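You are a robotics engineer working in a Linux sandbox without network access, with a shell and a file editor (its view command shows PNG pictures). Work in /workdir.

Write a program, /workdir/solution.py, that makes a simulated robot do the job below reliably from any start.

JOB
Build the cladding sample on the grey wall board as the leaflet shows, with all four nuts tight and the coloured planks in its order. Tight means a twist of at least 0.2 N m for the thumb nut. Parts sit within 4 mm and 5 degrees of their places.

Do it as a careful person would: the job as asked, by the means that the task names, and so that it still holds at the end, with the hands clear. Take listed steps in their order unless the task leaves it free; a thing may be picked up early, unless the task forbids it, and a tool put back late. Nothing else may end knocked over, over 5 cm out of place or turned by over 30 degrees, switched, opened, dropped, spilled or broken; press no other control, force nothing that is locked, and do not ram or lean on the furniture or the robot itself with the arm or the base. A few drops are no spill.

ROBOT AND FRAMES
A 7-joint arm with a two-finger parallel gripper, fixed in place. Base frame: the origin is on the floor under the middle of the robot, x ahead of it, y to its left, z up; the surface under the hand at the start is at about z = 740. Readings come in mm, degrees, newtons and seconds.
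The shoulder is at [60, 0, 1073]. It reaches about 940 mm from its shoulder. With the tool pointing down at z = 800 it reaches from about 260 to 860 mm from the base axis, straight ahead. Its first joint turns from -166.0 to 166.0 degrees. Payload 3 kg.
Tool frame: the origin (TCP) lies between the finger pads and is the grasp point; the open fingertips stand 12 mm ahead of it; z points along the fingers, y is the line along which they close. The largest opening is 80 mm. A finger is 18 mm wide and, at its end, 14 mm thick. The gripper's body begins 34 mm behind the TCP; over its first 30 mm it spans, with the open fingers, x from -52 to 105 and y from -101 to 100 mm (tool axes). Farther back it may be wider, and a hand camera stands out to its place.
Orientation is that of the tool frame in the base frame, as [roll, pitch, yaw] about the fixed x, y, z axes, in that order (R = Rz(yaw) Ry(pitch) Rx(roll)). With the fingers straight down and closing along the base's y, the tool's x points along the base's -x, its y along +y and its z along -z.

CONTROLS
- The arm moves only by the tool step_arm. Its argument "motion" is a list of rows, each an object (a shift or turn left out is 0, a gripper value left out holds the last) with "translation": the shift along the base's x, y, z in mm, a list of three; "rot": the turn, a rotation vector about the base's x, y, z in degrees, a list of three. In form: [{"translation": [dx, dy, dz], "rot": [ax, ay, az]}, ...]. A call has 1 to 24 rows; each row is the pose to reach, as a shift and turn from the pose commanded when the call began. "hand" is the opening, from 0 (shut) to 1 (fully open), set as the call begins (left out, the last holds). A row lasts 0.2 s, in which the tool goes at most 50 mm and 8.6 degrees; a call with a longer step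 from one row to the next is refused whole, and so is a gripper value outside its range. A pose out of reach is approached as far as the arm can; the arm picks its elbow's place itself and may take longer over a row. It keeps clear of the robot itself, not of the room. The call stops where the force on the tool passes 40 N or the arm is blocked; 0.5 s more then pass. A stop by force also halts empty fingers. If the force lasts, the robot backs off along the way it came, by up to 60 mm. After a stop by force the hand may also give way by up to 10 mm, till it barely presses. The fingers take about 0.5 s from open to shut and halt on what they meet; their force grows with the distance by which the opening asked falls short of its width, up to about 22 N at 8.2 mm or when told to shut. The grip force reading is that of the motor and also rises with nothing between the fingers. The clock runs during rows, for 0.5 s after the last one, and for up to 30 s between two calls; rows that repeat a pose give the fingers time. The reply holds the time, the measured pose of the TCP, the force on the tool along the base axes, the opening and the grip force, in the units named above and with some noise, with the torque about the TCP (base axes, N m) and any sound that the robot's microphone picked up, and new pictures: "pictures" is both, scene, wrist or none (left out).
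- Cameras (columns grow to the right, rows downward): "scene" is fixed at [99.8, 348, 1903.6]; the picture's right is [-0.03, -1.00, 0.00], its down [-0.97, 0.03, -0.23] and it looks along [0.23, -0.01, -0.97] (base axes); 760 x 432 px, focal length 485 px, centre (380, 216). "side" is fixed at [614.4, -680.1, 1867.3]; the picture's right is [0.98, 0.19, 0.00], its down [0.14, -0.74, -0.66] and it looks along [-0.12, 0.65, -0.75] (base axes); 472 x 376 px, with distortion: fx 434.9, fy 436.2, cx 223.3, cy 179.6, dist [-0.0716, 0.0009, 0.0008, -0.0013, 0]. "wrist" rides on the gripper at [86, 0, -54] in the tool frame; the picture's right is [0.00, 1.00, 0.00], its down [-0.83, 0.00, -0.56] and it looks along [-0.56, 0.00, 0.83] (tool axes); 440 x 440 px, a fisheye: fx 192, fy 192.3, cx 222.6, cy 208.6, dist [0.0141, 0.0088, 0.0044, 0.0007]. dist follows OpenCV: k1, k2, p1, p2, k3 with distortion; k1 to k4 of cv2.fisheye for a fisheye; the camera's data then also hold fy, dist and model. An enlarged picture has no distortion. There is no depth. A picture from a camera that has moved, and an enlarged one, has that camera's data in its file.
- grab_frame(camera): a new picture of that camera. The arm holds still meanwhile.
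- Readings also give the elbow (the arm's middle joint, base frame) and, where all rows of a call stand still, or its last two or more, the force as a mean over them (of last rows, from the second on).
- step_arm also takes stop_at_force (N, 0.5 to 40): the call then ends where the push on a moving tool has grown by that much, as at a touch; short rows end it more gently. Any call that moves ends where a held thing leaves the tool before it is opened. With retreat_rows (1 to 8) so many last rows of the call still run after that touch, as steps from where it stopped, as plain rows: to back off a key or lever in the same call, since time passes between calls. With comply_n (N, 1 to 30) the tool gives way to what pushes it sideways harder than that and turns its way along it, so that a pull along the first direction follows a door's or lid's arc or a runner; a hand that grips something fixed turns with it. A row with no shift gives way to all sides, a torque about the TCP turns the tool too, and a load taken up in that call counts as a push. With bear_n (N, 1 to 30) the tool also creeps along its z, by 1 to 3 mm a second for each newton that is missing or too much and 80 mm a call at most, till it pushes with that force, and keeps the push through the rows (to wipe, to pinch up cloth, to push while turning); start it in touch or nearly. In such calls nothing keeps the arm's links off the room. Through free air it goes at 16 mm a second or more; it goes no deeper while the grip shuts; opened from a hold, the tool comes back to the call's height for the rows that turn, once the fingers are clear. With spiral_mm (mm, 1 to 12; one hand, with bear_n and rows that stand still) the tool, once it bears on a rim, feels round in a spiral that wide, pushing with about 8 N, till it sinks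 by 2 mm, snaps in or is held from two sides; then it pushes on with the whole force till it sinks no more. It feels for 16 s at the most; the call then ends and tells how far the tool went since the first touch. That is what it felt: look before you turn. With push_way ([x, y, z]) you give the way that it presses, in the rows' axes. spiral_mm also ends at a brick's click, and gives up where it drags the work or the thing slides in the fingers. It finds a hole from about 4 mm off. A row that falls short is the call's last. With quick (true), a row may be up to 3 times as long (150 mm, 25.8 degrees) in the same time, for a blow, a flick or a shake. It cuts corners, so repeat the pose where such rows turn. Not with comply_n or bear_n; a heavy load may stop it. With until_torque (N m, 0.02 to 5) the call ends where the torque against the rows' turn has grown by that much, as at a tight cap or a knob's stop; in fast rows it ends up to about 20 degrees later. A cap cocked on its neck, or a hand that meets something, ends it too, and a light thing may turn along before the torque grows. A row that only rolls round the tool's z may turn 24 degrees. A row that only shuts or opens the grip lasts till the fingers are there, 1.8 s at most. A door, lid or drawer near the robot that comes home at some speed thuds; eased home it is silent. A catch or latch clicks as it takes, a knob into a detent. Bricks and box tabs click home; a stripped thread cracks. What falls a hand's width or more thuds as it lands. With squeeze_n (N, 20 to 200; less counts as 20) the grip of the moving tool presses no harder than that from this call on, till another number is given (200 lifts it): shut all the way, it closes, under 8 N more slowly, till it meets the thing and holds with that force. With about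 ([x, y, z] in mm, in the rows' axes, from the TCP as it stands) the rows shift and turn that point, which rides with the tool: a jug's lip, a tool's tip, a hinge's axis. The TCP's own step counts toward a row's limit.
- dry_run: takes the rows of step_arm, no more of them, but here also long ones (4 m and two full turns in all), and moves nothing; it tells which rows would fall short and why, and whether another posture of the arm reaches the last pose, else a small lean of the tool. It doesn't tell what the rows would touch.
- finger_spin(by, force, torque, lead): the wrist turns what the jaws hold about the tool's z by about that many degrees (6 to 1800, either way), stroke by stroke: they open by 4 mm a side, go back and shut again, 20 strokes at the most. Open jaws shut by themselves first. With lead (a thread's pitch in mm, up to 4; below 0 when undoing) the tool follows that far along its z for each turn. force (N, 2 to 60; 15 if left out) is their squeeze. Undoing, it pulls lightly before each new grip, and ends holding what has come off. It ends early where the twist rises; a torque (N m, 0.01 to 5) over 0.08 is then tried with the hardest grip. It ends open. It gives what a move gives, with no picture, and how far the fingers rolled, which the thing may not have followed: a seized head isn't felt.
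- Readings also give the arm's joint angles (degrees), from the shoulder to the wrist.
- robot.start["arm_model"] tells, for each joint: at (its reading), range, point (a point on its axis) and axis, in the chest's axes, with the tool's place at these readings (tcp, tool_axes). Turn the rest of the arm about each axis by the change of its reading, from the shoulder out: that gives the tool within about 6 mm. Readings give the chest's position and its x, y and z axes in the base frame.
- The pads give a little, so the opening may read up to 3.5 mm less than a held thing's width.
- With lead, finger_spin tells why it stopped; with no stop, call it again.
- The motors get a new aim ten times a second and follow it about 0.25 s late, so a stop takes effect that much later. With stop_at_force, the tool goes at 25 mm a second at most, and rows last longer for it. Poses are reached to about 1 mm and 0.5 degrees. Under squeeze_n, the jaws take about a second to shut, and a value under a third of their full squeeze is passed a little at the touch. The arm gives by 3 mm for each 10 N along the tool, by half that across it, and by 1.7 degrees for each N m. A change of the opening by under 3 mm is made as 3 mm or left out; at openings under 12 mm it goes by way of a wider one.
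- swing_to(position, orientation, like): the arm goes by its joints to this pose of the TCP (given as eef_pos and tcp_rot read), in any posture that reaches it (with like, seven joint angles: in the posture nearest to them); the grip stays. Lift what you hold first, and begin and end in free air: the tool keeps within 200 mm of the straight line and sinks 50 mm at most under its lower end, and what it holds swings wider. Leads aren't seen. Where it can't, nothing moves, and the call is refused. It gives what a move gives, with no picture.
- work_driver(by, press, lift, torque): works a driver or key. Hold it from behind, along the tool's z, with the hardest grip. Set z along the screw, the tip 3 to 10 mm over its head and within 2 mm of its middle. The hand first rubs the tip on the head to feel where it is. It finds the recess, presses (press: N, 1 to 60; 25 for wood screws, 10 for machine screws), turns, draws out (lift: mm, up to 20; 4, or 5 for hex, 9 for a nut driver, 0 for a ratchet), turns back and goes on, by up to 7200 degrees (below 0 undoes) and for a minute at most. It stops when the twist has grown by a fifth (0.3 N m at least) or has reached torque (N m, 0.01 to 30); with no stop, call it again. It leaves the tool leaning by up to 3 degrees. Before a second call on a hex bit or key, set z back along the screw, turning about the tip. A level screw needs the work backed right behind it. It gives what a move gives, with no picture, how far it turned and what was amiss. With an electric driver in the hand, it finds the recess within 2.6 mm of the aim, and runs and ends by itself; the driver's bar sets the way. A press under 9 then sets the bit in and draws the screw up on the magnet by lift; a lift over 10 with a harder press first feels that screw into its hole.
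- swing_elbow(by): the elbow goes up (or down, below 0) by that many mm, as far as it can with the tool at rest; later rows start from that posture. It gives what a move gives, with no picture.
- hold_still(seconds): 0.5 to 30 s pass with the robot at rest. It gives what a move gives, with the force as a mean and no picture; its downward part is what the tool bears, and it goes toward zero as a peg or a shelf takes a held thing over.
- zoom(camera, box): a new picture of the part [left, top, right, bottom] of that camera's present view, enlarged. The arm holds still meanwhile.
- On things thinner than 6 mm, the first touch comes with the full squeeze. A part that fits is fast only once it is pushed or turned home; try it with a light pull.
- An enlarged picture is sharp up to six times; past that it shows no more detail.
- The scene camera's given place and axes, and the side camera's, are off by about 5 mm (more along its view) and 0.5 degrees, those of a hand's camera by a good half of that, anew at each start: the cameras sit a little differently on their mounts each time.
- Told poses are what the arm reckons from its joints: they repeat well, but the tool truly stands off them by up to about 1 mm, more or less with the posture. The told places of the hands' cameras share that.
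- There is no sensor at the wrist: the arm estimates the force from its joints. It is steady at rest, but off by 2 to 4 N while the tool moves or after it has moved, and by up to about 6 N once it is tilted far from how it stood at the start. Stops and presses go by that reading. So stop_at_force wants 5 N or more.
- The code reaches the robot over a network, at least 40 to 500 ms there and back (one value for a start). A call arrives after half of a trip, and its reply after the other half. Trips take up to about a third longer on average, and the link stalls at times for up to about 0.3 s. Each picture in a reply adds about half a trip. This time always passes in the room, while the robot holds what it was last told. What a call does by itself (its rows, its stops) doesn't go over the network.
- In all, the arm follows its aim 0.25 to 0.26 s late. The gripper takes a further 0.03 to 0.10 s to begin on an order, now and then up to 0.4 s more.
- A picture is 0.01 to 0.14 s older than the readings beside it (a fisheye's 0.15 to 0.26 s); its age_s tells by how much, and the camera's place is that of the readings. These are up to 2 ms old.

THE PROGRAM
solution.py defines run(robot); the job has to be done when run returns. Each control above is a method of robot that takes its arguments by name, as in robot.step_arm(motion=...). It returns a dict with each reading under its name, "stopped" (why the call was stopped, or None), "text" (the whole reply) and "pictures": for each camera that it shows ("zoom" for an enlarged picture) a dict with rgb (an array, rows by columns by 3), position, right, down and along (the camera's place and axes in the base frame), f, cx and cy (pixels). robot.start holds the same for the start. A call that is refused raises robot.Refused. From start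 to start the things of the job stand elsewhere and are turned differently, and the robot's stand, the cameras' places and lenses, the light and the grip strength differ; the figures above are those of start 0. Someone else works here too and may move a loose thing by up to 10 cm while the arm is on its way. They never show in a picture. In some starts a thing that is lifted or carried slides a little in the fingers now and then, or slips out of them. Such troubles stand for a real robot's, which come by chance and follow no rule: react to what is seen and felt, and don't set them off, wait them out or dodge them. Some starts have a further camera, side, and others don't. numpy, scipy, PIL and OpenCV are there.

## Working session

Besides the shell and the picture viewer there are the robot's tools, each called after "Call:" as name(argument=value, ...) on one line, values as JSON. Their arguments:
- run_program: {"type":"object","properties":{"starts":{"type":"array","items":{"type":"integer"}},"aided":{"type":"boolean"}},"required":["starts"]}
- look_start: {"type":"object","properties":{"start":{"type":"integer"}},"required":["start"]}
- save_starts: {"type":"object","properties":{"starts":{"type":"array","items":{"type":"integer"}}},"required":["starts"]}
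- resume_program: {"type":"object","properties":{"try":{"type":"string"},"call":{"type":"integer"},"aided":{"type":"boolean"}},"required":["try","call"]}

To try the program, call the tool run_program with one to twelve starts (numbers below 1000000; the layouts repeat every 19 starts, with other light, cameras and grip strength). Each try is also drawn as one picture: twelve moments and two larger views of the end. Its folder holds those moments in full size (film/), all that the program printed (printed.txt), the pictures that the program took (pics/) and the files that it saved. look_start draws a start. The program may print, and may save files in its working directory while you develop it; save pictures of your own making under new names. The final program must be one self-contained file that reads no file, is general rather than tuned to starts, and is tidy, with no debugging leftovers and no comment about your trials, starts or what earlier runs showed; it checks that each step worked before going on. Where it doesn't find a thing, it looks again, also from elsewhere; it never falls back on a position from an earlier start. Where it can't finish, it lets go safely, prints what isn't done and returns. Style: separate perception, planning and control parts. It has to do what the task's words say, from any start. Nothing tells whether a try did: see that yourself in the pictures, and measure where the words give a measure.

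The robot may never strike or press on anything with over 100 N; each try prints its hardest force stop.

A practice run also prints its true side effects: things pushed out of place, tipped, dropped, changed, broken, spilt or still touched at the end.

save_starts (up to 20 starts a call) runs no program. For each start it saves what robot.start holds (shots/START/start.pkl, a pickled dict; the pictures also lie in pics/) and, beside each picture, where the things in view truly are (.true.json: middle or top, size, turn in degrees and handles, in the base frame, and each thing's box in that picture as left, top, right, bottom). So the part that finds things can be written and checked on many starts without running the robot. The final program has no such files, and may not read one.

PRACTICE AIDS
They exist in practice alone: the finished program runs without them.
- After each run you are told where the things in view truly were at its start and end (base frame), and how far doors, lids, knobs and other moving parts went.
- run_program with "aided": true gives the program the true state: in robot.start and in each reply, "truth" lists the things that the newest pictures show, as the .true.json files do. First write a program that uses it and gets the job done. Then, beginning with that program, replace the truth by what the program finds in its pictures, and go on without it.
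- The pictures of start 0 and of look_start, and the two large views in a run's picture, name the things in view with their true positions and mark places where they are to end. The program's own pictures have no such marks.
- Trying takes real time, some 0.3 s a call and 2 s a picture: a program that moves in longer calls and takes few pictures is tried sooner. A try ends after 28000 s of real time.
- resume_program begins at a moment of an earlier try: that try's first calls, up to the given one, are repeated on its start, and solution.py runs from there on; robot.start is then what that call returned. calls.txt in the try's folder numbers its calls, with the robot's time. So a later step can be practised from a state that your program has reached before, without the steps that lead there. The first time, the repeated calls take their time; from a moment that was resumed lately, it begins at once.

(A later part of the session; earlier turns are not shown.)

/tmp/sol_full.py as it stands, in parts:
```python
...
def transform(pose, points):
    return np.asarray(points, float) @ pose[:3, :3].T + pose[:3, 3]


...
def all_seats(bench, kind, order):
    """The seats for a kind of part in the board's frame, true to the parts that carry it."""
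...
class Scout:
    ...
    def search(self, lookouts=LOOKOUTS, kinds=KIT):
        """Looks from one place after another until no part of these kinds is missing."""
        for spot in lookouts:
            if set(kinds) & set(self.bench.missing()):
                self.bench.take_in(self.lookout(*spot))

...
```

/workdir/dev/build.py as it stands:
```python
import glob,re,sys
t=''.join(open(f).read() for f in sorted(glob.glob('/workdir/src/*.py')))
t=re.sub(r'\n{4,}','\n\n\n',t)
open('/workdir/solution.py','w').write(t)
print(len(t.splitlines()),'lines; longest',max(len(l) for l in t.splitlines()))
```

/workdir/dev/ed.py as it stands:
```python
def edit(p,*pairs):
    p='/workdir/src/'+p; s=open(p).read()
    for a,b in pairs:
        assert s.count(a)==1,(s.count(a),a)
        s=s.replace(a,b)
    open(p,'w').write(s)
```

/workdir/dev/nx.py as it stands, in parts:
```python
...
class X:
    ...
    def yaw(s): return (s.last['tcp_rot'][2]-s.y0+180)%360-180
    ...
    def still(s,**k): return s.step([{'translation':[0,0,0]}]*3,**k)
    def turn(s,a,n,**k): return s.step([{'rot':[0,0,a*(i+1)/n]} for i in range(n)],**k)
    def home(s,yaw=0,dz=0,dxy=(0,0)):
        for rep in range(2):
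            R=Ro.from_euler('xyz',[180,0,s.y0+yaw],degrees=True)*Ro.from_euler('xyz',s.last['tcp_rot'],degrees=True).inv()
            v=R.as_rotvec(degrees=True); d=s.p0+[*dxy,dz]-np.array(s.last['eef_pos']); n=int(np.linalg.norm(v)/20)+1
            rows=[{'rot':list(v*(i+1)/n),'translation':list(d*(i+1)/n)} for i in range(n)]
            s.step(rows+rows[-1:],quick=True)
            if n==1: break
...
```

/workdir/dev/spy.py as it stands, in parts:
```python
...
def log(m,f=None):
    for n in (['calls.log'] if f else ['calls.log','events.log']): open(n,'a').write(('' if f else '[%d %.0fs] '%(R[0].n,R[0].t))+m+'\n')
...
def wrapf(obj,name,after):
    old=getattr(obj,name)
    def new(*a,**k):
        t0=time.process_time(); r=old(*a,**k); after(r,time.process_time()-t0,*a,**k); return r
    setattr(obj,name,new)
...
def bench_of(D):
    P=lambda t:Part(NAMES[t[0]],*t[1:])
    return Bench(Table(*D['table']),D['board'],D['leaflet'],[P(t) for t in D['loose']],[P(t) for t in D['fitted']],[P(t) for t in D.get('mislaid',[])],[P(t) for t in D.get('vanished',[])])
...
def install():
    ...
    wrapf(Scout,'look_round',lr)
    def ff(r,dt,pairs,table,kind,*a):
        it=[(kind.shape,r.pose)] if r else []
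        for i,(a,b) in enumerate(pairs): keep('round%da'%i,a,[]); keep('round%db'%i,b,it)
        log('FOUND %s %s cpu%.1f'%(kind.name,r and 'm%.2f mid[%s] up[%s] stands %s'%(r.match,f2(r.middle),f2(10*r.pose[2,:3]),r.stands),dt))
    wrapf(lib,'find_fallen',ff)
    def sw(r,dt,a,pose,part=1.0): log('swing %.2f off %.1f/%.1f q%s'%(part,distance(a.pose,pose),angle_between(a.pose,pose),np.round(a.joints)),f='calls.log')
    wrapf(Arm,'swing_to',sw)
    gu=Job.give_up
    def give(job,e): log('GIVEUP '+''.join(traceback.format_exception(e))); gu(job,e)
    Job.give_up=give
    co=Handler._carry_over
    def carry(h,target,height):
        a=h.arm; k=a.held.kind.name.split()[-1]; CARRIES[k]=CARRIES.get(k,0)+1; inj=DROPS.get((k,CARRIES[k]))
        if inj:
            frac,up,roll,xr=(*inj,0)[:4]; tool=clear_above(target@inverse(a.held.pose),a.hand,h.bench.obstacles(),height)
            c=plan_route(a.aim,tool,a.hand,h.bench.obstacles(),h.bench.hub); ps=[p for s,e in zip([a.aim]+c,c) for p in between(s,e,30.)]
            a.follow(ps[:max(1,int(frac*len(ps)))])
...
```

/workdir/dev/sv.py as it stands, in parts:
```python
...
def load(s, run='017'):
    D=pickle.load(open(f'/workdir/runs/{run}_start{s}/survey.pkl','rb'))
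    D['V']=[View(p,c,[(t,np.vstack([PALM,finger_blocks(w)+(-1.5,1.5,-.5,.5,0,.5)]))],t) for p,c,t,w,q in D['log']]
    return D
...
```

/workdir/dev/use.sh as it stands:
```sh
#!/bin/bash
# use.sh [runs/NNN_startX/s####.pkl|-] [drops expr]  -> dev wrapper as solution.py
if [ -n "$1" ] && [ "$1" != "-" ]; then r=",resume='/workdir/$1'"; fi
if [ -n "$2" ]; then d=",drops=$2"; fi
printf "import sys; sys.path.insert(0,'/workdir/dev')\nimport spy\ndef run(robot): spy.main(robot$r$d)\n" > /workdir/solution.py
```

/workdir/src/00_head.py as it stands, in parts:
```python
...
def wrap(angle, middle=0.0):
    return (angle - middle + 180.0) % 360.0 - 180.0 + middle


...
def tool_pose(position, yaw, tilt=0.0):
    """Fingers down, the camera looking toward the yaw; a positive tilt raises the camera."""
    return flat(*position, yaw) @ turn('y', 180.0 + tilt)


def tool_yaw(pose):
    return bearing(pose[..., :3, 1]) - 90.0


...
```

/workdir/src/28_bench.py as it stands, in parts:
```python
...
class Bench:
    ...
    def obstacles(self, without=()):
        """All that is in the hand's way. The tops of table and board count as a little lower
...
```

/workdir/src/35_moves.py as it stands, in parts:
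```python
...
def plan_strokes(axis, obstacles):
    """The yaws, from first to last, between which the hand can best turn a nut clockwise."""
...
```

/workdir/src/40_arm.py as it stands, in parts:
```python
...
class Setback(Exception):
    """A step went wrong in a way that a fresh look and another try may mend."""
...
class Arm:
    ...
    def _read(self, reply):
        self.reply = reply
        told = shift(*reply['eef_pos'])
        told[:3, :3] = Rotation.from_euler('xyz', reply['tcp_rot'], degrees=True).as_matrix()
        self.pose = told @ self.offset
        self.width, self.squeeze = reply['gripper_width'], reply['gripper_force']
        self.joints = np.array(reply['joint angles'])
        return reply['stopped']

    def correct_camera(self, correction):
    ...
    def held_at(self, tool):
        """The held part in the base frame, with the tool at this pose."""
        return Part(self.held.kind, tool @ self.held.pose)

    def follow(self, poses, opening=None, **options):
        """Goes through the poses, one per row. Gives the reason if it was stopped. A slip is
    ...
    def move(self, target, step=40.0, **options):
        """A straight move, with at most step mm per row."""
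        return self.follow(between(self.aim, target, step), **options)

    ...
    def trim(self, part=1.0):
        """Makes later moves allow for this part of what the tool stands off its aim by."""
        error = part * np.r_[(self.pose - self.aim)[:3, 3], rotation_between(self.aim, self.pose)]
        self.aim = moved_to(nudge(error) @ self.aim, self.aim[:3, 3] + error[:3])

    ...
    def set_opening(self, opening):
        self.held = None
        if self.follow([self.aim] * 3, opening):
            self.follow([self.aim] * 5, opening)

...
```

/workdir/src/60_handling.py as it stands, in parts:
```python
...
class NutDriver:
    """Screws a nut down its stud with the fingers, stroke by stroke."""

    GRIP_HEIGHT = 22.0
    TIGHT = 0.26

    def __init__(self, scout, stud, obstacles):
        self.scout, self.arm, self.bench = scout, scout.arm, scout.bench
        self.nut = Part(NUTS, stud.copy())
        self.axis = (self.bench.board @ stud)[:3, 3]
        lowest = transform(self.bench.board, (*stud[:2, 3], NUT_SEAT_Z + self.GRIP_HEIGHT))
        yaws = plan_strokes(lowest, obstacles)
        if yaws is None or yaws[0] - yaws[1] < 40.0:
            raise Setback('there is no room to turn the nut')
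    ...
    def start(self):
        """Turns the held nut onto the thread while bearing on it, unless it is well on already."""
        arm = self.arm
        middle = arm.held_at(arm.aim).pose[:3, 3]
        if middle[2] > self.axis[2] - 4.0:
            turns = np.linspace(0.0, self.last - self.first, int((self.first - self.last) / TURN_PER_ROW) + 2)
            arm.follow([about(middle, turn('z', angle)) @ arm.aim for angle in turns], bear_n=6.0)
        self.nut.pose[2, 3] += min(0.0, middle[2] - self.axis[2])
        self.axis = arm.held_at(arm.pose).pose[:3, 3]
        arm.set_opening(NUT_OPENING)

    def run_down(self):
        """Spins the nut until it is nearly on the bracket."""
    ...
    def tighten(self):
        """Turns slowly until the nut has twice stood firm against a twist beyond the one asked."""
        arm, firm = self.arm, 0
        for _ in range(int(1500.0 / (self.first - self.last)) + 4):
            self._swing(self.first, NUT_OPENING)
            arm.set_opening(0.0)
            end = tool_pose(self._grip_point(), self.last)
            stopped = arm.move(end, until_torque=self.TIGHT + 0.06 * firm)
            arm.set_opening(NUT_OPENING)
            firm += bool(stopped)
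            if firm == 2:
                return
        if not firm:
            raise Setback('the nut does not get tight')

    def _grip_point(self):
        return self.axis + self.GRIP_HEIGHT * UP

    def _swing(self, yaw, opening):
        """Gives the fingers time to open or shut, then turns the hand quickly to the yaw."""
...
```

View /tmp/a.png

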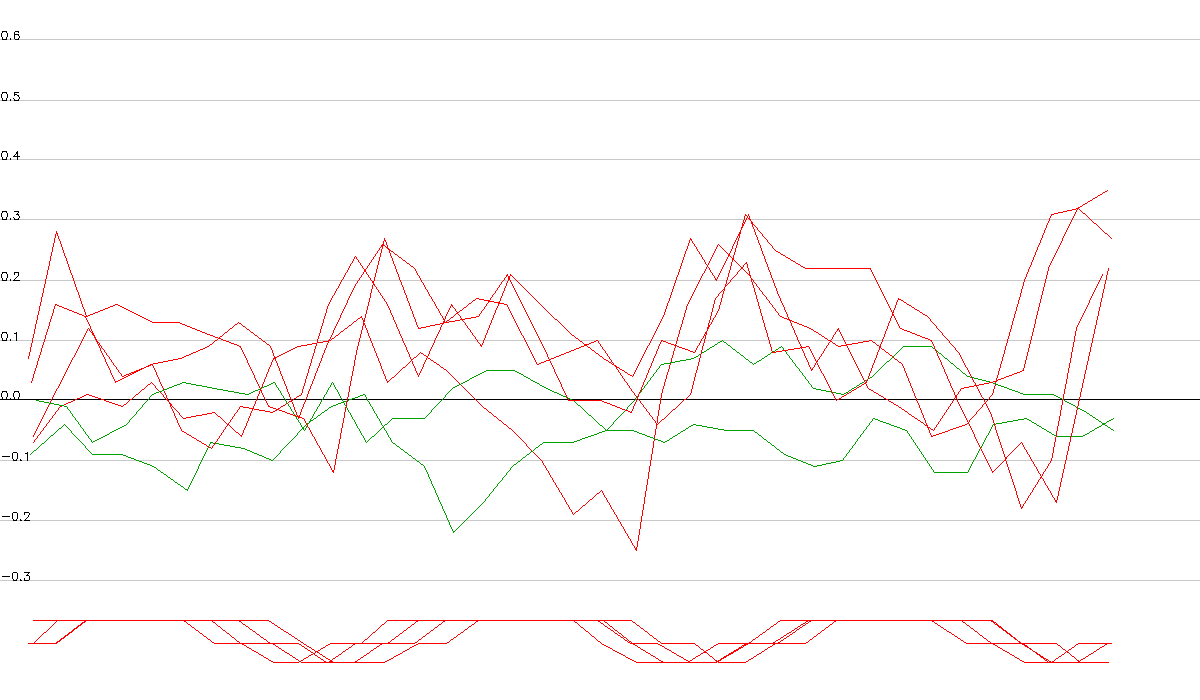

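```bash
cd /workdir && python3 - <<'E'
import glob,re,numpy as np
for d in sorted(glob.glob('runs/03[234]_*')):
    try: L=[l for l in open(d+'/calls.log',errors='replace') if l.startswith(' .')]
    except: continue
    U=[l for l in L if 'until_torque' in l]
    if not U: continue
    g=np.median([float(re.search(r' g(\d+)',l)[1]) for l in U]); 
    seq=[];last=0
    for l in U:
        n=int(l.split()[0][1:]); z=float(re.search(r'p\[.*?, .*?, (.*?)\]',l)[1])
        if n-last>6: seq.append(' | %d z%.0f '%(n,z))
        last=n; seq.append('*' if 'stopped' in l else '_')
    print(d[5:],'g%.0f'%g,''.join(seq))
E
sed -n 170,184p src/10_shapes.py; sed -n 255,290p src/35_moves.py; grep -n "def finger_blocks" -A 22 src/*.py | cut -d- -f3-
```

```text
032_start38 g36  | 351 z793 __** | 505 z792 __** | 583 z796 __** | 667 z796 __**
033_start50 g35  | 956 z794 _____** | 1041 z793 __**
033_start51 g40  | 493 z793 _____** | 582 z794 _*_* | 698 z792 ____** | 784 z793 _**
033_start52 g28  | 770 z795 ____** | 849 z793 ___** | 927 z793 __** | 1005 z794 _____**
033_start53 g25  | 480 z793 __** | 557 z794 _** | 655 z794 ___*__* | 741 z794 __**
033_start54 g28  | 592 z795 ____** | 677 z796 *_* | 746 z796 _*____* | 834 z794 ___**
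033_start55 g44  | 571 z793 __** | 643 z794 __** | 751 z794 __** | 829 z791 _**
033_start56 g34  | 581 z795 ________*__* | 686 z793 __** | 827 z793 _** | 901 z792 ___**
033_start57 g44  | 460 z794 ___** | 540 z796 ___** | 700 z795 ___**
033_start58 g23  | 516 z794 ___*_* | 627 z795 __*_* | 706 z796 ____*__* | 796 z794 *_*
033_start59 g30  | 429 z793 ** | 497 z793 __** | 601 z794 *___* | 692 z794 *__*
033_start60 g29  | 455 z794 ___** | 534 z795 *__* | 644 z795 ___** | 722 z794 _*_*
033_start61 g30  | 478 z793 __** | 555 z794 ____** | 668 z795 ____**
034_start62 g22  | 397 z793 _*___* | 538 z793 *____* | 622 z793 __*__* | 704 z792 ________*___*
034_start63 g26  | 321 z794 __**
034_start64 g27  | 347 z795 __*_* | 536 z794 ___** | 616 z796 ___*_* | 697 z794 __**
034_start65 g41  | 306 z795 _*_* | 455 z793 *_* | 526 z793 _** | 600 z792 __**
034_start66 g31  | 320 z792 __**
034_start67 g23  | 298 z794 __*_* | 408 z793 __*_* | 485 z793 __*_* | 564 z792 ___**
034_start68 g27  | 298 z795 ___**
034_start69 g33  | 287 z794 ___** | 398 z792 __** | 477 z794 __** | 554 z794 ___**
034_start70 g45  | 358 z793 __*_*
034_start71 g27  | 433 z795 *_*
034_start72 g33  | 307 z794 ___** | 416 z794 __** | 494 z794 __** | 564 z795 ___**
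034_start73 g23  | 379 z794 ____** | 1165 z794 _*__* | 1242 z793 __** | 1317 z792 __**
FULL_OPENING, FINGER_TIP = 80.0, 12.0
CORNERS = [(-1, 1), (1, 1), (-1, -1), (1, -1)]
STUD_X, STUD_Y, STUD_HEIGHT, STUD_PITCH = 90.0, 98.0, 24.0, 1.25
BOARD_THICKNESS = 20.0
BRACKET_PIN = (0.0, -30.5, 40.0)
PLANK_PLACES = (-99.0, -33.0, 33.0, 99.0)

# The board's frame lies in its top face; every other part's lies under its middle.
BOARD = Shape(
    blocks=[(-150, 150, -125, 125, -BOARD_THICKNESS, 0)],
    posts=[(i * STUD_X, j * STUD_Y, 4, 0, STUD_HEIGHT, 1.2) for i, j in CORNERS]
    + [(i * STUD_X, j * 73, 3, 0, 17, 1.0) for i, j in CORNERS]
    + [(i * 55, 0, 3, 0, 34, 1.0) for i in (-1, 1)],
    rounding=1.0)
PAD = Shape(
    regrips = (plan_regrip(bench, part, seats) for part in parts)
    drags = (plan_drag(bench, part, around[part]) for part in parts)
    clearings = (plan_clearing(bench, part) for part in parts + bench.fallen())
    return next(filter(None, itertools.chain(regrips, [best], drags, clearings)), None)


def plan_strokes(axis, obstacles):
    """The yaws, from first to last, between which the hand can best turn a nut clockwise."""
    yaws = bearing(axis - SHOULDER) + np.arange(160.0, -71.0, -10.0)
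    tools = [tool_pose(axis, yaw) for yaw in yaws]
    free = [load <= 0.9 and Hand(NUT_OPENING).gap([tool], obstacles) > 2.0
            for tool, load in zip(tools, strain(tools))]
    runs, count = ndimage.label(free)
    if not count:
        return None
    longest = yaws[runs == 1 + np.argmax(np.bincount(runs)[1:])]
    spare = max(0.0, longest[0] - longest[-1] - 180.0) / 2
    return longest[0] - spare, longest[-1] + spare
src/10_shapes.py:327:def finger_blocks(opening):
    """The two fingers in the tool frame, as steps that thicken toward the hand."""
    steps = [(9.0, 14.0, -4, FINGER_TIP), (9.5, 16.5, -10, -4), (10.0, 20.0, -17, -10),
             (10.5, 26.5, -34, -17)]
    half = opening / 2
    return np.array([(-x, x, *sorted((side * half, side * (half + thickness))), z0, z1)
                     for side in (-1, 1) for x, thickness, z0, z1 in steps])


def fingertip_corners(opening):
    return np.vstack([block_corners(block) for block in finger_blocks(opening)[[0, 4]]])


class FingerMarks:
    """The crisp edges of the two black finger pads, in the tool frame."""

    middle = np.zeros(3)

    def __init__(self, opening):
        lines = [((8.3, 2.0, 10.1), (8.3, 8.5, 10.1)), ((8.3, 9.5, -4.0), (8.3, 9.5, 8.6)),
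                 ((-8.3, 2.0, -5.5), (-8.3, 7.0, -5.5)), ((-7.3, 8.05, -5.5), (5.3, 8.05, -5.5))]
        lines = np.array(lines) + (0, opening / 2, 0)
        lines = np.vstack([lines, lines * (1, -1, 1)])
```

```bash
cd /workdir && cat > solution.py <<'E'
import sys; sys.path.insert(0,'/workdir/dev')
from nx import *
def run(robot):
    x=X(robot)
    for s in range(9):
        out=[]; T=[x.still(hand=0.0)['torque'][2]]
        while x.yaw()>-98:
            T.append(x.turn(-2.5,1)['torque'][2])
            if T[-1]-min(T[-5:])>=0.27:
                o=x.still(hand=0.4)['torque'][2]; out.append('%d:%.2f/%.2f'%(-x.yaw(),T[-1]-min(T[-5:]),T[-1]-o)); T=[x.still(hand=0.0)['torque'][2]]
        o=x.still(hand=0.4)['torque'][2]; print(s,*out,'end %.2f'%(T[-1]-o)); x.home()
E
python3 - <<'E'
import glob,re,numpy as np
D=[]
for d in sorted(glob.glob('/workdir/runs/03[234]_*')):
    try: L=[l for l in open(d+'/calls.log',errors='replace') if l.startswith(' .')]
    except: continue
    last=0;T=lambda s:float(re.search(r' T(\S+)',s)[1])
    for i,l in enumerate(L):
        if 'until_torque' in l:
            n=int(l.split()[0][1:])
            if n-last>6: D.append(T(l)-T(L[i+1]))
            last=n
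D=np.array(D); print(len(D),D.mean(),D.std(),np.sort(D)[[0,1,2,-3,-2,-1]])
E
```

```text
81 0.0029629629629629606 0.06199252134194868 [-0.22 -0.18 -0.1   0.14  0.14  0.28]
```

Call:
resume_program(try="034_start62", call=702)

```text
start 62: the program ran to its end; ended at 1646 s after 436 calls; force stops 0; side effects: cl bracket3 is still touched; picture: runs/040_start62/film.png
truly, at the start (base frame, mm): wall board middle [573.0, 264.0, 767.0], turned -44.0 degrees; thermal pad middle [220.0, 565.0, 745.0], turned -5.0 degrees; wall bracket middle [264.0, 372.0, 764.0], turned -84.0 degrees; thermal pad middle [318.0, 480.0, 745.0], turned 86.0 degrees; wall bracket middle [100.0, 476.0, 764.0], turned -57.0 degrees; thermal pad middle [377.0, 430.0, 745.0], turned -47.0 degrees; wall bracket middle [522.0, 596.0, 764.0], turned 135.0 degrees; thermal pad middle [420.0, 726.0, 745.0], turned 34.0 degrees; wall bracket middle [392.0, 571.0, 764.0], turned 94.0 degrees; insulation slab middle [914.0, -33.0, 760.0], turned 37.0 degrees; carrier rail middle [442.0, 426.0, 752.0], turned 45.0 degrees; carrier rail middle [692.0, 117.0, 752.0], turned 46.0 degrees; white plank middle [789.0, 60.0, 750.0], turned -40.0 degrees; green plank middle [677.0, -92.0, 750.0], turned -81.0 degrees; red plank middle [913.0, 161.0, 750.0], turned -128.0 degrees; black plank middle [747.0, -2.0, 750.0], turned -47.0 degrees
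truly, at the end (base frame, mm): wall board middle [571.0, 264.0, 767.0], turned -44.0 degrees; thermal pad middle [698.0, 266.0, 765.0], turned -44.0 degrees; wall bracket middle [558.0, 380.0, 794.0], turned -44.0 degrees; thermal pad middle [568.0, 390.0, 765.0], turned -44.0 degrees; wall bracket middle [688.0, 256.0, 794.0], turned -44.0 degrees; thermal pad middle [575.0, 137.0, 765.0], turned 136.0 degrees; wall bracket middle [585.0, 147.0, 794.0], turned 137.0 degrees; thermal pad middle [445.0, 261.0, 765.0], turned 137.0 degrees; wall bracket middle [454.0, 271.0, 794.0], turned 137.0 degrees; insulation slab middle [914.0, -33.0, 760.0], turned 37.0 degrees; carrier rail middle [443.0, 423.0, 752.0], turned 43.0 degrees; carrier rail middle [692.0, 117.0, 752.0], turned 46.0 degrees; white plank middle [789.0, 60.0, 750.0], turned -40.0 degrees; green plank middle [677.0, -92.0, 750.0], turned -81.0 degrees; red plank middle [913.0, 161.0, 750.0], turned -128.0 degrees; black plank middle [747.0, -2.0, 750.0], turned -47.0 degrees
0 end 0.00
1 end 0.02
2 end 0.07
3 14:0.35/0.18 55:0.34/0.27 87:0.27/0.24 end 0.14
4 27:0.28/0.30 87:0.30/0.24 end 0.08
5 30:0.29/0.21 32:0.31/0.28 60:0.28/0.31 65:0.30/0.17 90:0.33/0.24 end 0.18
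6 60:0.36/0.19 89:0.31/0.20 end 0.25
7 31:0.34/0.25 62:0.36/0.30 92:0.29/0.27 95:0.27/0.26 end 0.18
8 2:0.27/0.20 32:0.35/0.20 64:0.36/0.29 95:0.31/0.27 end 0.20
```

```bash
cd /workdir && python3 - <<'E'
import sys; sys.path.insert(0,'dev')
from ed import edit
edit('60_handling.py',
('''    GRIP_HEIGHT = 22.0
    TIGHT = 0.26
''','''    GRIP_HEIGHT = 21.0
    TIGHT = 0.2
'''),
('''        self.axis = arm.held_at(arm.pose).pose[:3, 3]
        arm.set_opening(NUT_OPENING)
''','''        self.axis = arm.held_at(arm.pose).pose[:3, 3]
        arm.set_opening(NUT_OPENING)
        arm.trim()
'''),
('''        """Turns slowly until the nut has twice stood firm against a twist beyond the one asked."""
        arm, firm = self.arm, 0
        for _ in range(int(1500.0 / (self.first - self.last)) + 4):
            self._swing(self.first, NUT_OPENING)
            arm.set_opening(0.0)
            end = tool_pose(self._grip_point(), self.last)
            stopped = arm.move(end, until_torque=self.TIGHT + 0.06 * firm)
            arm.set_opening(NUT_OPENING)
            firm += bool(stopped)
            if firm == 2:
                return
        if not firm:
            raise Setback('the nut does not get tight')
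''','''        """Turns the nut until it is found to bear the twist asked, then nips it up a little more."""
        for _ in range(int(1500.0 / (self.first - self.last)) + 4):
            if self._stands_firm(self.TIGHT + 0.02) and self._bears(self.TIGHT):
                self._stands_firm(self.TIGHT + 0.15)
                return
        raise Setback('the nut does not get tight')

    def _stands_firm(self, torque):
        """One slow stroke. Gives whether it seemed to meet this torque, and ended there."""
        arm = self.arm
        self._swing(self.first, NUT_OPENING)
        arm.set_opening(0.0)
        stopped = arm.move(tool_pose(self._grip_point(), self.last), until_torque=torque)
        arm.set_opening(NUT_OPENING)
        return bool(stopped)

    def _bears(self, torque):
        """Whether the nut bears this torque. The reading drifts while the arm moves, so the hand
        creeps round until it climbs steeply, and the torque is what goes as the jaws open there."""
        arm, readings = self.arm, []
        self._swing(self.first, NUT_OPENING)
        for yaw in np.arange(self.first, max(self.last, self.first - 70.0), -2.5):
            if not readings:
                arm.set_opening(0.0)
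            arm.follow([tool_pose(self._grip_point(), yaw)])
            readings.append(arm.torque)
            if readings[-1] - min(readings[-5:]) > 1.35 * torque:
                arm.set_opening(NUT_OPENING)
                if readings[-1] - arm.torque >= torque:
                    return True
                readings = []
        arm.set_opening(NUT_OPENING)
        return False
'''))
edit('40_arm.py',
('''        self.joints = np.array(reply['joint angles'])
''','''        self.joints = np.array(reply['joint angles'])
        self.torque = reply['torque'][2]
'''))
s=open('dev/spy.py').read()
s=s.replace("    gu=Job.give_up\n","""    def br(r,dt,d,t): log('bears %s yawleft%.0f z%.1f'%(r,wrap(tool_yaw(d.arm.aim)-d.last),d.arm.pose[2,3]))
    wrapf(NutDriver,'_bears',br)
    def sf(r,dt,d,t): log('firm %.2f %s turned%.0f'%(t,r,wrap(d.first-tool_yaw(d.arm.pose),90)))
    wrapf(NutDriver,'_stands_firm',sf)
    gu=Job.give_up
""")
open('dev/spy.py','w').write(s)
E
grep -n "self.reply\|\.reply" src/*.py; cat dev/lib.py | head -30; cat dev/all.sh; grep -n "def wrap" -A4 src/00_head.py
```

```text
src/40_arm.py:40:        self.reply = reply
"""dev: loads src/*.py into this namespace"""
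import glob as _g, pickle, sys, os, time
for _f in sorted(_g.glob('/workdir/src/*.py')):
    exec(compile(open(_f).read(), _f, 'exec'))
np.set_printoptions(precision=2, suppress=True, linewidth=200)
def overlay(view, items, sc=2, text=None):
    im = cv2.resize(view.rgb, None, fx=sc, fy=sc, interpolation=cv2.INTER_CUBIC)
    for it in items:
        shape, pose = it[:2]; col = it[2] if len(it) > 2 else (255, 0, 0)
        pts, _ = visible_edges(view, shape, pose)
        for q in view.project(transform(pose, pts)):
            cv2.circle(im, tuple(np.round(((q + .5) * sc - .5) * 16).astype(int).tolist()), 10, col, -1, cv2.LINE_AA, 4)
    if text: cv2.putText(im, text, (4, 14), 0, .5, (255, 255, 0), 1)
    return im
def save(name, im): cv2.imwrite(name, im[:, :, ::-1])
def sheet(name, ims, cols):
    h = max(i.shape[0] for i in ims); w = max(i.shape[1] for i in ims); rows = -(-len(ims) // cols)
    M = np.zeros((rows * h, cols * w, 3), np.uint8)
    for k, i in enumerate(ims): M[k // cols * h:k // cols * h + i.shape[0], k % cols * w:k % cols * w + i.shape[1]] = i
    save(name, M)
def xyzw(p): return np.r_[p[:3, 3], bearing(p[:3, 0])]
def six(p): return np.r_[p[:3, 3], Rotation.from_matrix(p[:3, :3]).as_rotvec(degrees=True)]
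COL={'grey':(150,150,150),'blue':(60,90,220),'brass':(220,170,40),'yellow':(230,220,80),'white':(255,255,255),'green':(40,170,80),'red':(220,50,50),'black':(30,30,30)}
def plan_picture(b,extra=(),sc=.5,text=''):
    F=b.table.pose; im=np.full((int(800*sc),int(1250*sc),3),60,np.uint8)
    def px(p): q=transform(inverse(F),p); return np.round(np.c_[625+q[...,0],400-q[...,1]]*sc).astype(np.int32)
    def poly(pose,blocks,col,fill=True):
        for k in blocks:
            h=cv2.convexHull(px(transform(pose,block_corners(k))))
            cv2.fillPoly(im,[h],col) if fill else cv2.polylines(im,[h],True,col,1)
cd /workdir; python3 dev/off.py 0 1 2 3 4 5 6 7 8 9 > /tmp/o1 2>&1 & python3 dev/off.py 10 11 12 13 14 15 16 17 18 > /tmp/o2 2>&1; wait; cat /tmp/o1 /tmp/o2
98:def wrap(angle, middle=0.0):
99-    return (angle - middle + 180.0) % 360.0 - 180.0 + middle
100-
101-
102-def unit(vectors):
```

```bash
cd /workdir && sed -i '/        self.reply = reply/d' src/40_arm.py && cat > /tmp/st.py <<'E'
import sys; sys.path.insert(0,'/workdir/dev')
from spy import *
import glob,re
for d in sorted(glob.glob('/workdir/runs/03[34]_*')):
    ev=open(d+'/events.log').read(); ns=re.findall(r'\[(\d+) \d+s\] ADVANCE thumb nut',ev)
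    if not ns: continue
    b=bench_of(pickle.load(open(d+'/s%04d.pkl'%int(ns[0]),'rb'))); out=[]
    for stud in all_seats(b,NUTS,None):
        if any(np.allclose(stud[:2,3],o[0]) for o in out): continue
        r=[]
        for h in (22,21,20):
            y=plan_strokes(transform(b.board,(*stud[:2,3],NUT_SEAT_Z+h)),b.obstacles()); r.append(int(y[0]-y[1]) if y else 0)
        out.append((stud[:2,3],r))
    print(d[-7:],[o[1] for o in out])
E
python3 /tmp/st.py
```

```text
start50 [[110, 110, 80], [110, 110, 80], [120, 120, 80], [100, 100, 80]]
start51 [[90, 90, 80], [80, 80, 80], [110, 110, 80], [110, 110, 90]]
start52 [[110, 110, 80], [90, 90, 70], [110, 110, 80], [100, 100, 80]]
start53 [[110, 110, 90], [100, 100, 80], [110, 110, 80], [110, 110, 80]]
start54 [[100, 100, 80], [110, 110, 80], [100, 100, 80], [100, 100, 80]]
start55 [[110, 110, 80], [100, 100, 80], [110, 110, 80], [120, 120, 80]]
start56 [[110, 90, 80], [100, 100, 80], [110, 110, 80], [120, 80, 80]]
start57 [[110, 110, 80], [100, 100, 80], [100, 100, 80], [110, 110, 80]]
start58 [[110, 110, 80], [100, 100, 80], [100, 100, 80], [110, 110, 80]]
start59 [[110, 110, 80], [100, 100, 80], [110, 110, 80], [90, 90, 70]]
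start60 [[100, 100, 80], [100, 100, 80], [110, 110, 80], [110, 80, 80]]
start61 [[100, 100, 80], [100, 100, 80], [100, 100, 80], [120, 120, 80]]
start62 [[100, 100, 80], [110, 110, 80], [110, 110, 80], [110, 110, 80]]
start63 [[110, 110, 90], [110, 110, 80], [110, 110, 80], [110, 110, 80]]
start64 [[100, 100, 80], [110, 110, 80], [100, 100, 80], [100, 100, 80]]
start65 [[100, 80, 80], [110, 90, 80], [110, 80, 80], [110, 110, 80]]
start66 [[100, 100, 80], [100, 100, 80], [110, 110, 80], [110, 110, 80]]
start67 [[100, 100, 80], [110, 110, 80], [110, 110, 80], [110, 110, 80]]
start68 [[100, 80, 80], [110, 80, 80], [110, 80, 80], [100, 100, 80]]
start69 [[110, 110, 80], [110, 110, 80], [100, 100, 80], [100, 100, 80]]
start70 [[90, 90, 80], [80, 80, 80], [110, 110, 80], [110, 110, 80]]
start71 [[100, 100, 80], [110, 110, 80], [109, 109, 89], [110, 110, 80]]
start72 [[110, 110, 90], [100, 100, 80], [110, 110, 80], [120, 120, 90]]
start73 [[100, 90, 80], [110, 90, 80], [100, 100, 80], [110, 110, 80]]
```

```bash
cd /workdir && sed -i 's/GRIP_HEIGHT = 21.0/GRIP_HEIGHT = 22.0/' src/60_handling.py && dev/use.sh runs/034_start62/s0338.pkl && cat solution.py
```

```text
import sys; sys.path.insert(0,'/workdir/dev')
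import spy
def run(robot): spy.main(robot,resume='/workdir/runs/034_start62/s0338.pkl')
```

Call:
resume_program(try="034_start62", call=338)

```text
start 62: the program ran to its end; ended at 1697 s after 701 calls; force stops 0; side effects: none; picture: runs/041_start62/film.png
truly, at the start (base frame, mm): wall board middle [573.0, 264.0, 767.0], turned -44.0 degrees; thermal pad middle [220.0, 565.0, 745.0], turned -5.0 degrees; wall bracket middle [264.0, 372.0, 764.0], turned -84.0 degrees; thermal pad middle [318.0, 480.0, 745.0], turned 86.0 degrees; wall bracket middle [100.0, 476.0, 764.0], turned -57.0 degrees; thermal pad middle [377.0, 430.0, 745.0], turned -47.0 degrees; wall bracket middle [522.0, 596.0, 764.0], turned 135.0 degrees; thermal pad middle [420.0, 726.0, 745.0], turned 34.0 degrees; wall bracket middle [392.0, 571.0, 764.0], turned 94.0 degrees; insulation slab middle [914.0, -33.0, 760.0], turned 37.0 degrees; carrier rail middle [442.0, 426.0, 752.0], turned 45.0 degrees; carrier rail middle [692.0, 117.0, 752.0], turned 46.0 degrees; white plank middle [789.0, 60.0, 750.0], turned -40.0 degrees; green plank middle [677.0, -92.0, 750.0], turned -81.0 degrees; red plank middle [913.0, 161.0, 750.0], turned -128.0 degrees; black plank middle [747.0, -2.0, 750.0], turned -47.0 degrees
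truly, at the end (base frame, mm): wall board middle [573.0, 263.0, 767.0], turned -43.0 degrees; thermal pad middle [700.0, 267.0, 765.0], turned -43.0 degrees; wall bracket middle [559.0, 380.0, 794.0], turned -43.0 degrees; thermal pad middle [568.0, 390.0, 765.0], turned -43.0 degrees; wall bracket middle [690.0, 256.0, 794.0], turned -43.0 degrees; thermal pad middle [578.0, 137.0, 765.0], turned 136.0 degrees; wall bracket middle [587.0, 146.0, 794.0], turned 137.0 degrees; thermal pad middle [446.0, 260.0, 765.0], turned 137.0 degrees; wall bracket middle [456.0, 270.0, 794.0], turned 137.0 degrees; insulation slab middle [573.0, 263.0, 780.0], turned -43.0 degrees; carrier rail middle [541.0, 230.0, 822.0], turned -43.0 degrees; carrier rail middle [603.0, 296.0, 822.0], turned 137.0 degrees; white plank middle [499.0, 331.0, 830.0], turned -133.0 degrees; green plank middle [547.0, 286.0, 830.0], turned 47.0 degrees; red plank middle [596.0, 241.0, 830.0], turned -133.0 degrees; black plank middle [644.0, 196.0, 830.0], turned 47.0 degrees
calls 1039 real 3693 cpu 56
```

```bash
cd /workdir; grep -h "bears\|firm\|SETBACK\|GIVEUP\|onboard thumb\|ADVANCE thumb" runs/041_start62/events.log | cut -c1-120
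```

```text
[339 538s] ADVANCE thumb nut
[355 562s] onboard thumb nut d[0.0 0.4 -0.9 0.0 0.0 -0.0] z21.1 sup0.90 n186
[369 598s] onboard thumb nut d[0.1 0.4 -2.3 0.0 0.0 0.0] z18.8 sup0.92 n186
[383 633s] onboard thumb nut d[0.1 0.5 -2.1 0.0 0.0 -0.0] z16.7 sup0.93 n186
[395 662s] onboard thumb nut d[-0.0 0.3 -1.8 0.0 0.0 -0.0] z14.9 sup0.92 n186
[399 671s] firm 0.22 False turned110
[403 679s] firm 0.22 True turned80
[434 708s] bears False yawleft42 z797.5
[438 717s] firm 0.22 False turned110
[442 724s] firm 0.22 True turned25
[475 753s] bears False yawleft42 z796.7
[479 759s] firm 0.22 True turned25
[492 771s] bears True yawleft88 z796.5
[496 781s] firm 0.35 False turned110
[499 783s] ADVANCE thumb nut
[515 809s] onboard thumb nut d[0.2 -0.1 0.0 0.0 0.0 -0.0] z20.8 sup0.88 n186
[529 842s] onboard thumb nut d[0.3 -0.0 -2.4 0.0 0.0 0.0] z18.4 sup0.89 n185
[543 874s] onboard thumb nut d[0.2 -0.0 -2.1 0.0 0.0 0.0] z16.4 sup0.90 n185
[553 895s] onboard thumb nut d[0.2 0.6 -1.8 0.0 0.0 0.0] z14.6 sup0.89 n185
[557 904s] firm 0.22 False turned110
[561 913s] firm 0.22 False turned110
[565 922s] firm 0.22 True turned70
[597 950s] bears False yawleft42 z796.8
[601 956s] firm 0.22 True turned9
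[609 964s] bears True yawleft100 z796.1
[613 973s] firm 0.35 False turned110
[616 976s] ADVANCE thumb nut
[633 1002s] onboard thumb nut d[0.3 0.4 -0.4 0.0 0.0 0.0] z20.6 sup0.90 n186
[647 1037s] onboard thumb nut d[0.3 0.5 -2.2 0.0 0.0 0.0] z18.4 sup0.91 n186
[661 1074s] onboard thumb nut d[0.2 0.4 -1.9 0.0 0.0 -0.0] z16.6 sup0.94 n186
[673 1103s] onboard thumb nut d[0.2 0.4 -1.7 0.0 0.0 -0.0] z14.9 sup0.95 n184
[677 1112s] firm 0.22 False turned100
[681 1122s] firm 0.22 False turned100
[685 1131s] firm 0.22 False turned100
[689 1140s] firm 0.22 True turned65
[720 1166s] bears False yawleft33 z796.6
[724 1172s] firm 0.22 True turned16
[735 1183s] bears True yawleft82 z796.7
[739 1188s] firm 0.35 True turned19
[742 1191s] ADVANCE thumb nut
[761 1218s] onboard thumb nut d[0.2 0.6 -1.2 0.0 0.0 0.0] z20.9 sup0.88 n185
[775 1253s] onboard thumb nut d[0.3 0.6 -2.2 0.0 0.0 0.0] z18.6 sup0.91 n185
[789 1286s] onboard thumb nut d[0.2 0.5 -2.3 0.0 0.0 -0.0] z16.4 sup0.92 n186
[799 1308s] onboard thumb nut d[0.2 0.5 -1.4 0.0 0.0 -0.0] z15.0 sup0.92 n186
[803 1317s] firm 0.22 False turned110
[807 1325s] firm 0.22 False turned110
[811 1334s] firm 0.22 False turned110
[815 1340s] firm 0.22 True turned5
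[820 1346s] bears True yawleft108 z797.0
[824 1355s] firm 0.35 False turned110
[893 1462s] SETBACK the rail slipped out of the fingers at 690.3 118.8 794.6 0.1 0.1 46.0
```

```bash
cd /workdir && python3 dev/build.py && python3 -c "import solution" && cp solution.py dev/solution_042.py && diff dev/solution_035.py solution.py | head -90; uptime
```

```text
2977 lines; longest 110
2040d2039
<         self.reply = reply
2045a2045
>         self.torque = reply['torque'][2]
2669c2669
<     TIGHT = 0.26
---
>     TIGHT = 0.2
2700a2701
>         arm.trim()
2720,2721c2721
<         """Turns slowly until the nut has twice stood firm against a twist beyond the one asked."""
<         arm, firm = self.arm, 0
---
>         """Turns the nut until it is found to bear the twist asked, then nips it up a little more."""
2723,2729c2723,2724
<             self._swing(self.first, NUT_OPENING)
<             arm.set_opening(0.0)
<             end = tool_pose(self._grip_point(), self.last)
<             stopped = arm.move(end, until_torque=self.TIGHT + 0.06 * firm)
<             arm.set_opening(NUT_OPENING)
<             firm += bool(stopped)
<             if firm == 2:
---
>             if self._stands_firm(self.TIGHT + 0.02) and self._bears(self.TIGHT):
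>                 self._stands_firm(self.TIGHT + 0.15)
2731,2732c2726,2753
<         if not firm:
<             raise Setback('the nut does not get tight')
---
>         raise Setback('the nut does not get tight')
> 
>     def _stands_firm(self, torque):
>         """One slow stroke. Gives whether it seemed to meet this torque, and ended there."""
>         arm = self.arm
>         self._swing(self.first, NUT_OPENING)
>         arm.set_opening(0.0)
>         stopped = arm.move(tool_pose(self._grip_point(), self.last), until_torque=torque)
>         arm.set_opening(NUT_OPENING)
>         return bool(stopped)
> 
>     def _bears(self, torque):
>         """Whether the nut bears this torque. The reading drifts while the arm moves, so the hand
>         creeps round until it climbs steeply, and the torque is what goes as the jaws open there."""
>         arm, readings = self.arm, []
>         self._swing(self.first, NUT_OPENING)
>         for yaw in np.arange(self.first, max(self.last, self.first - 70.0), -2.5):
>             if not readings:
>                 arm.set_opening(0.0)
>             arm.follow([tool_pose(self._grip_point(), yaw)])
>             readings.append(arm.torque)
>             if readings[-1] - min(readings[-5:]) > 1.35 * torque:
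>                 arm.set_opening(NUT_OPENING)
>                 if readings[-1] - arm.torque >= torque:
>                     return True
>                 readings = []
>         arm.set_opening(NUT_OPENING)
>         return False
 21:59:07 up 14:17,  0 users,  load average: 0.06, 0.07, 0.02
```

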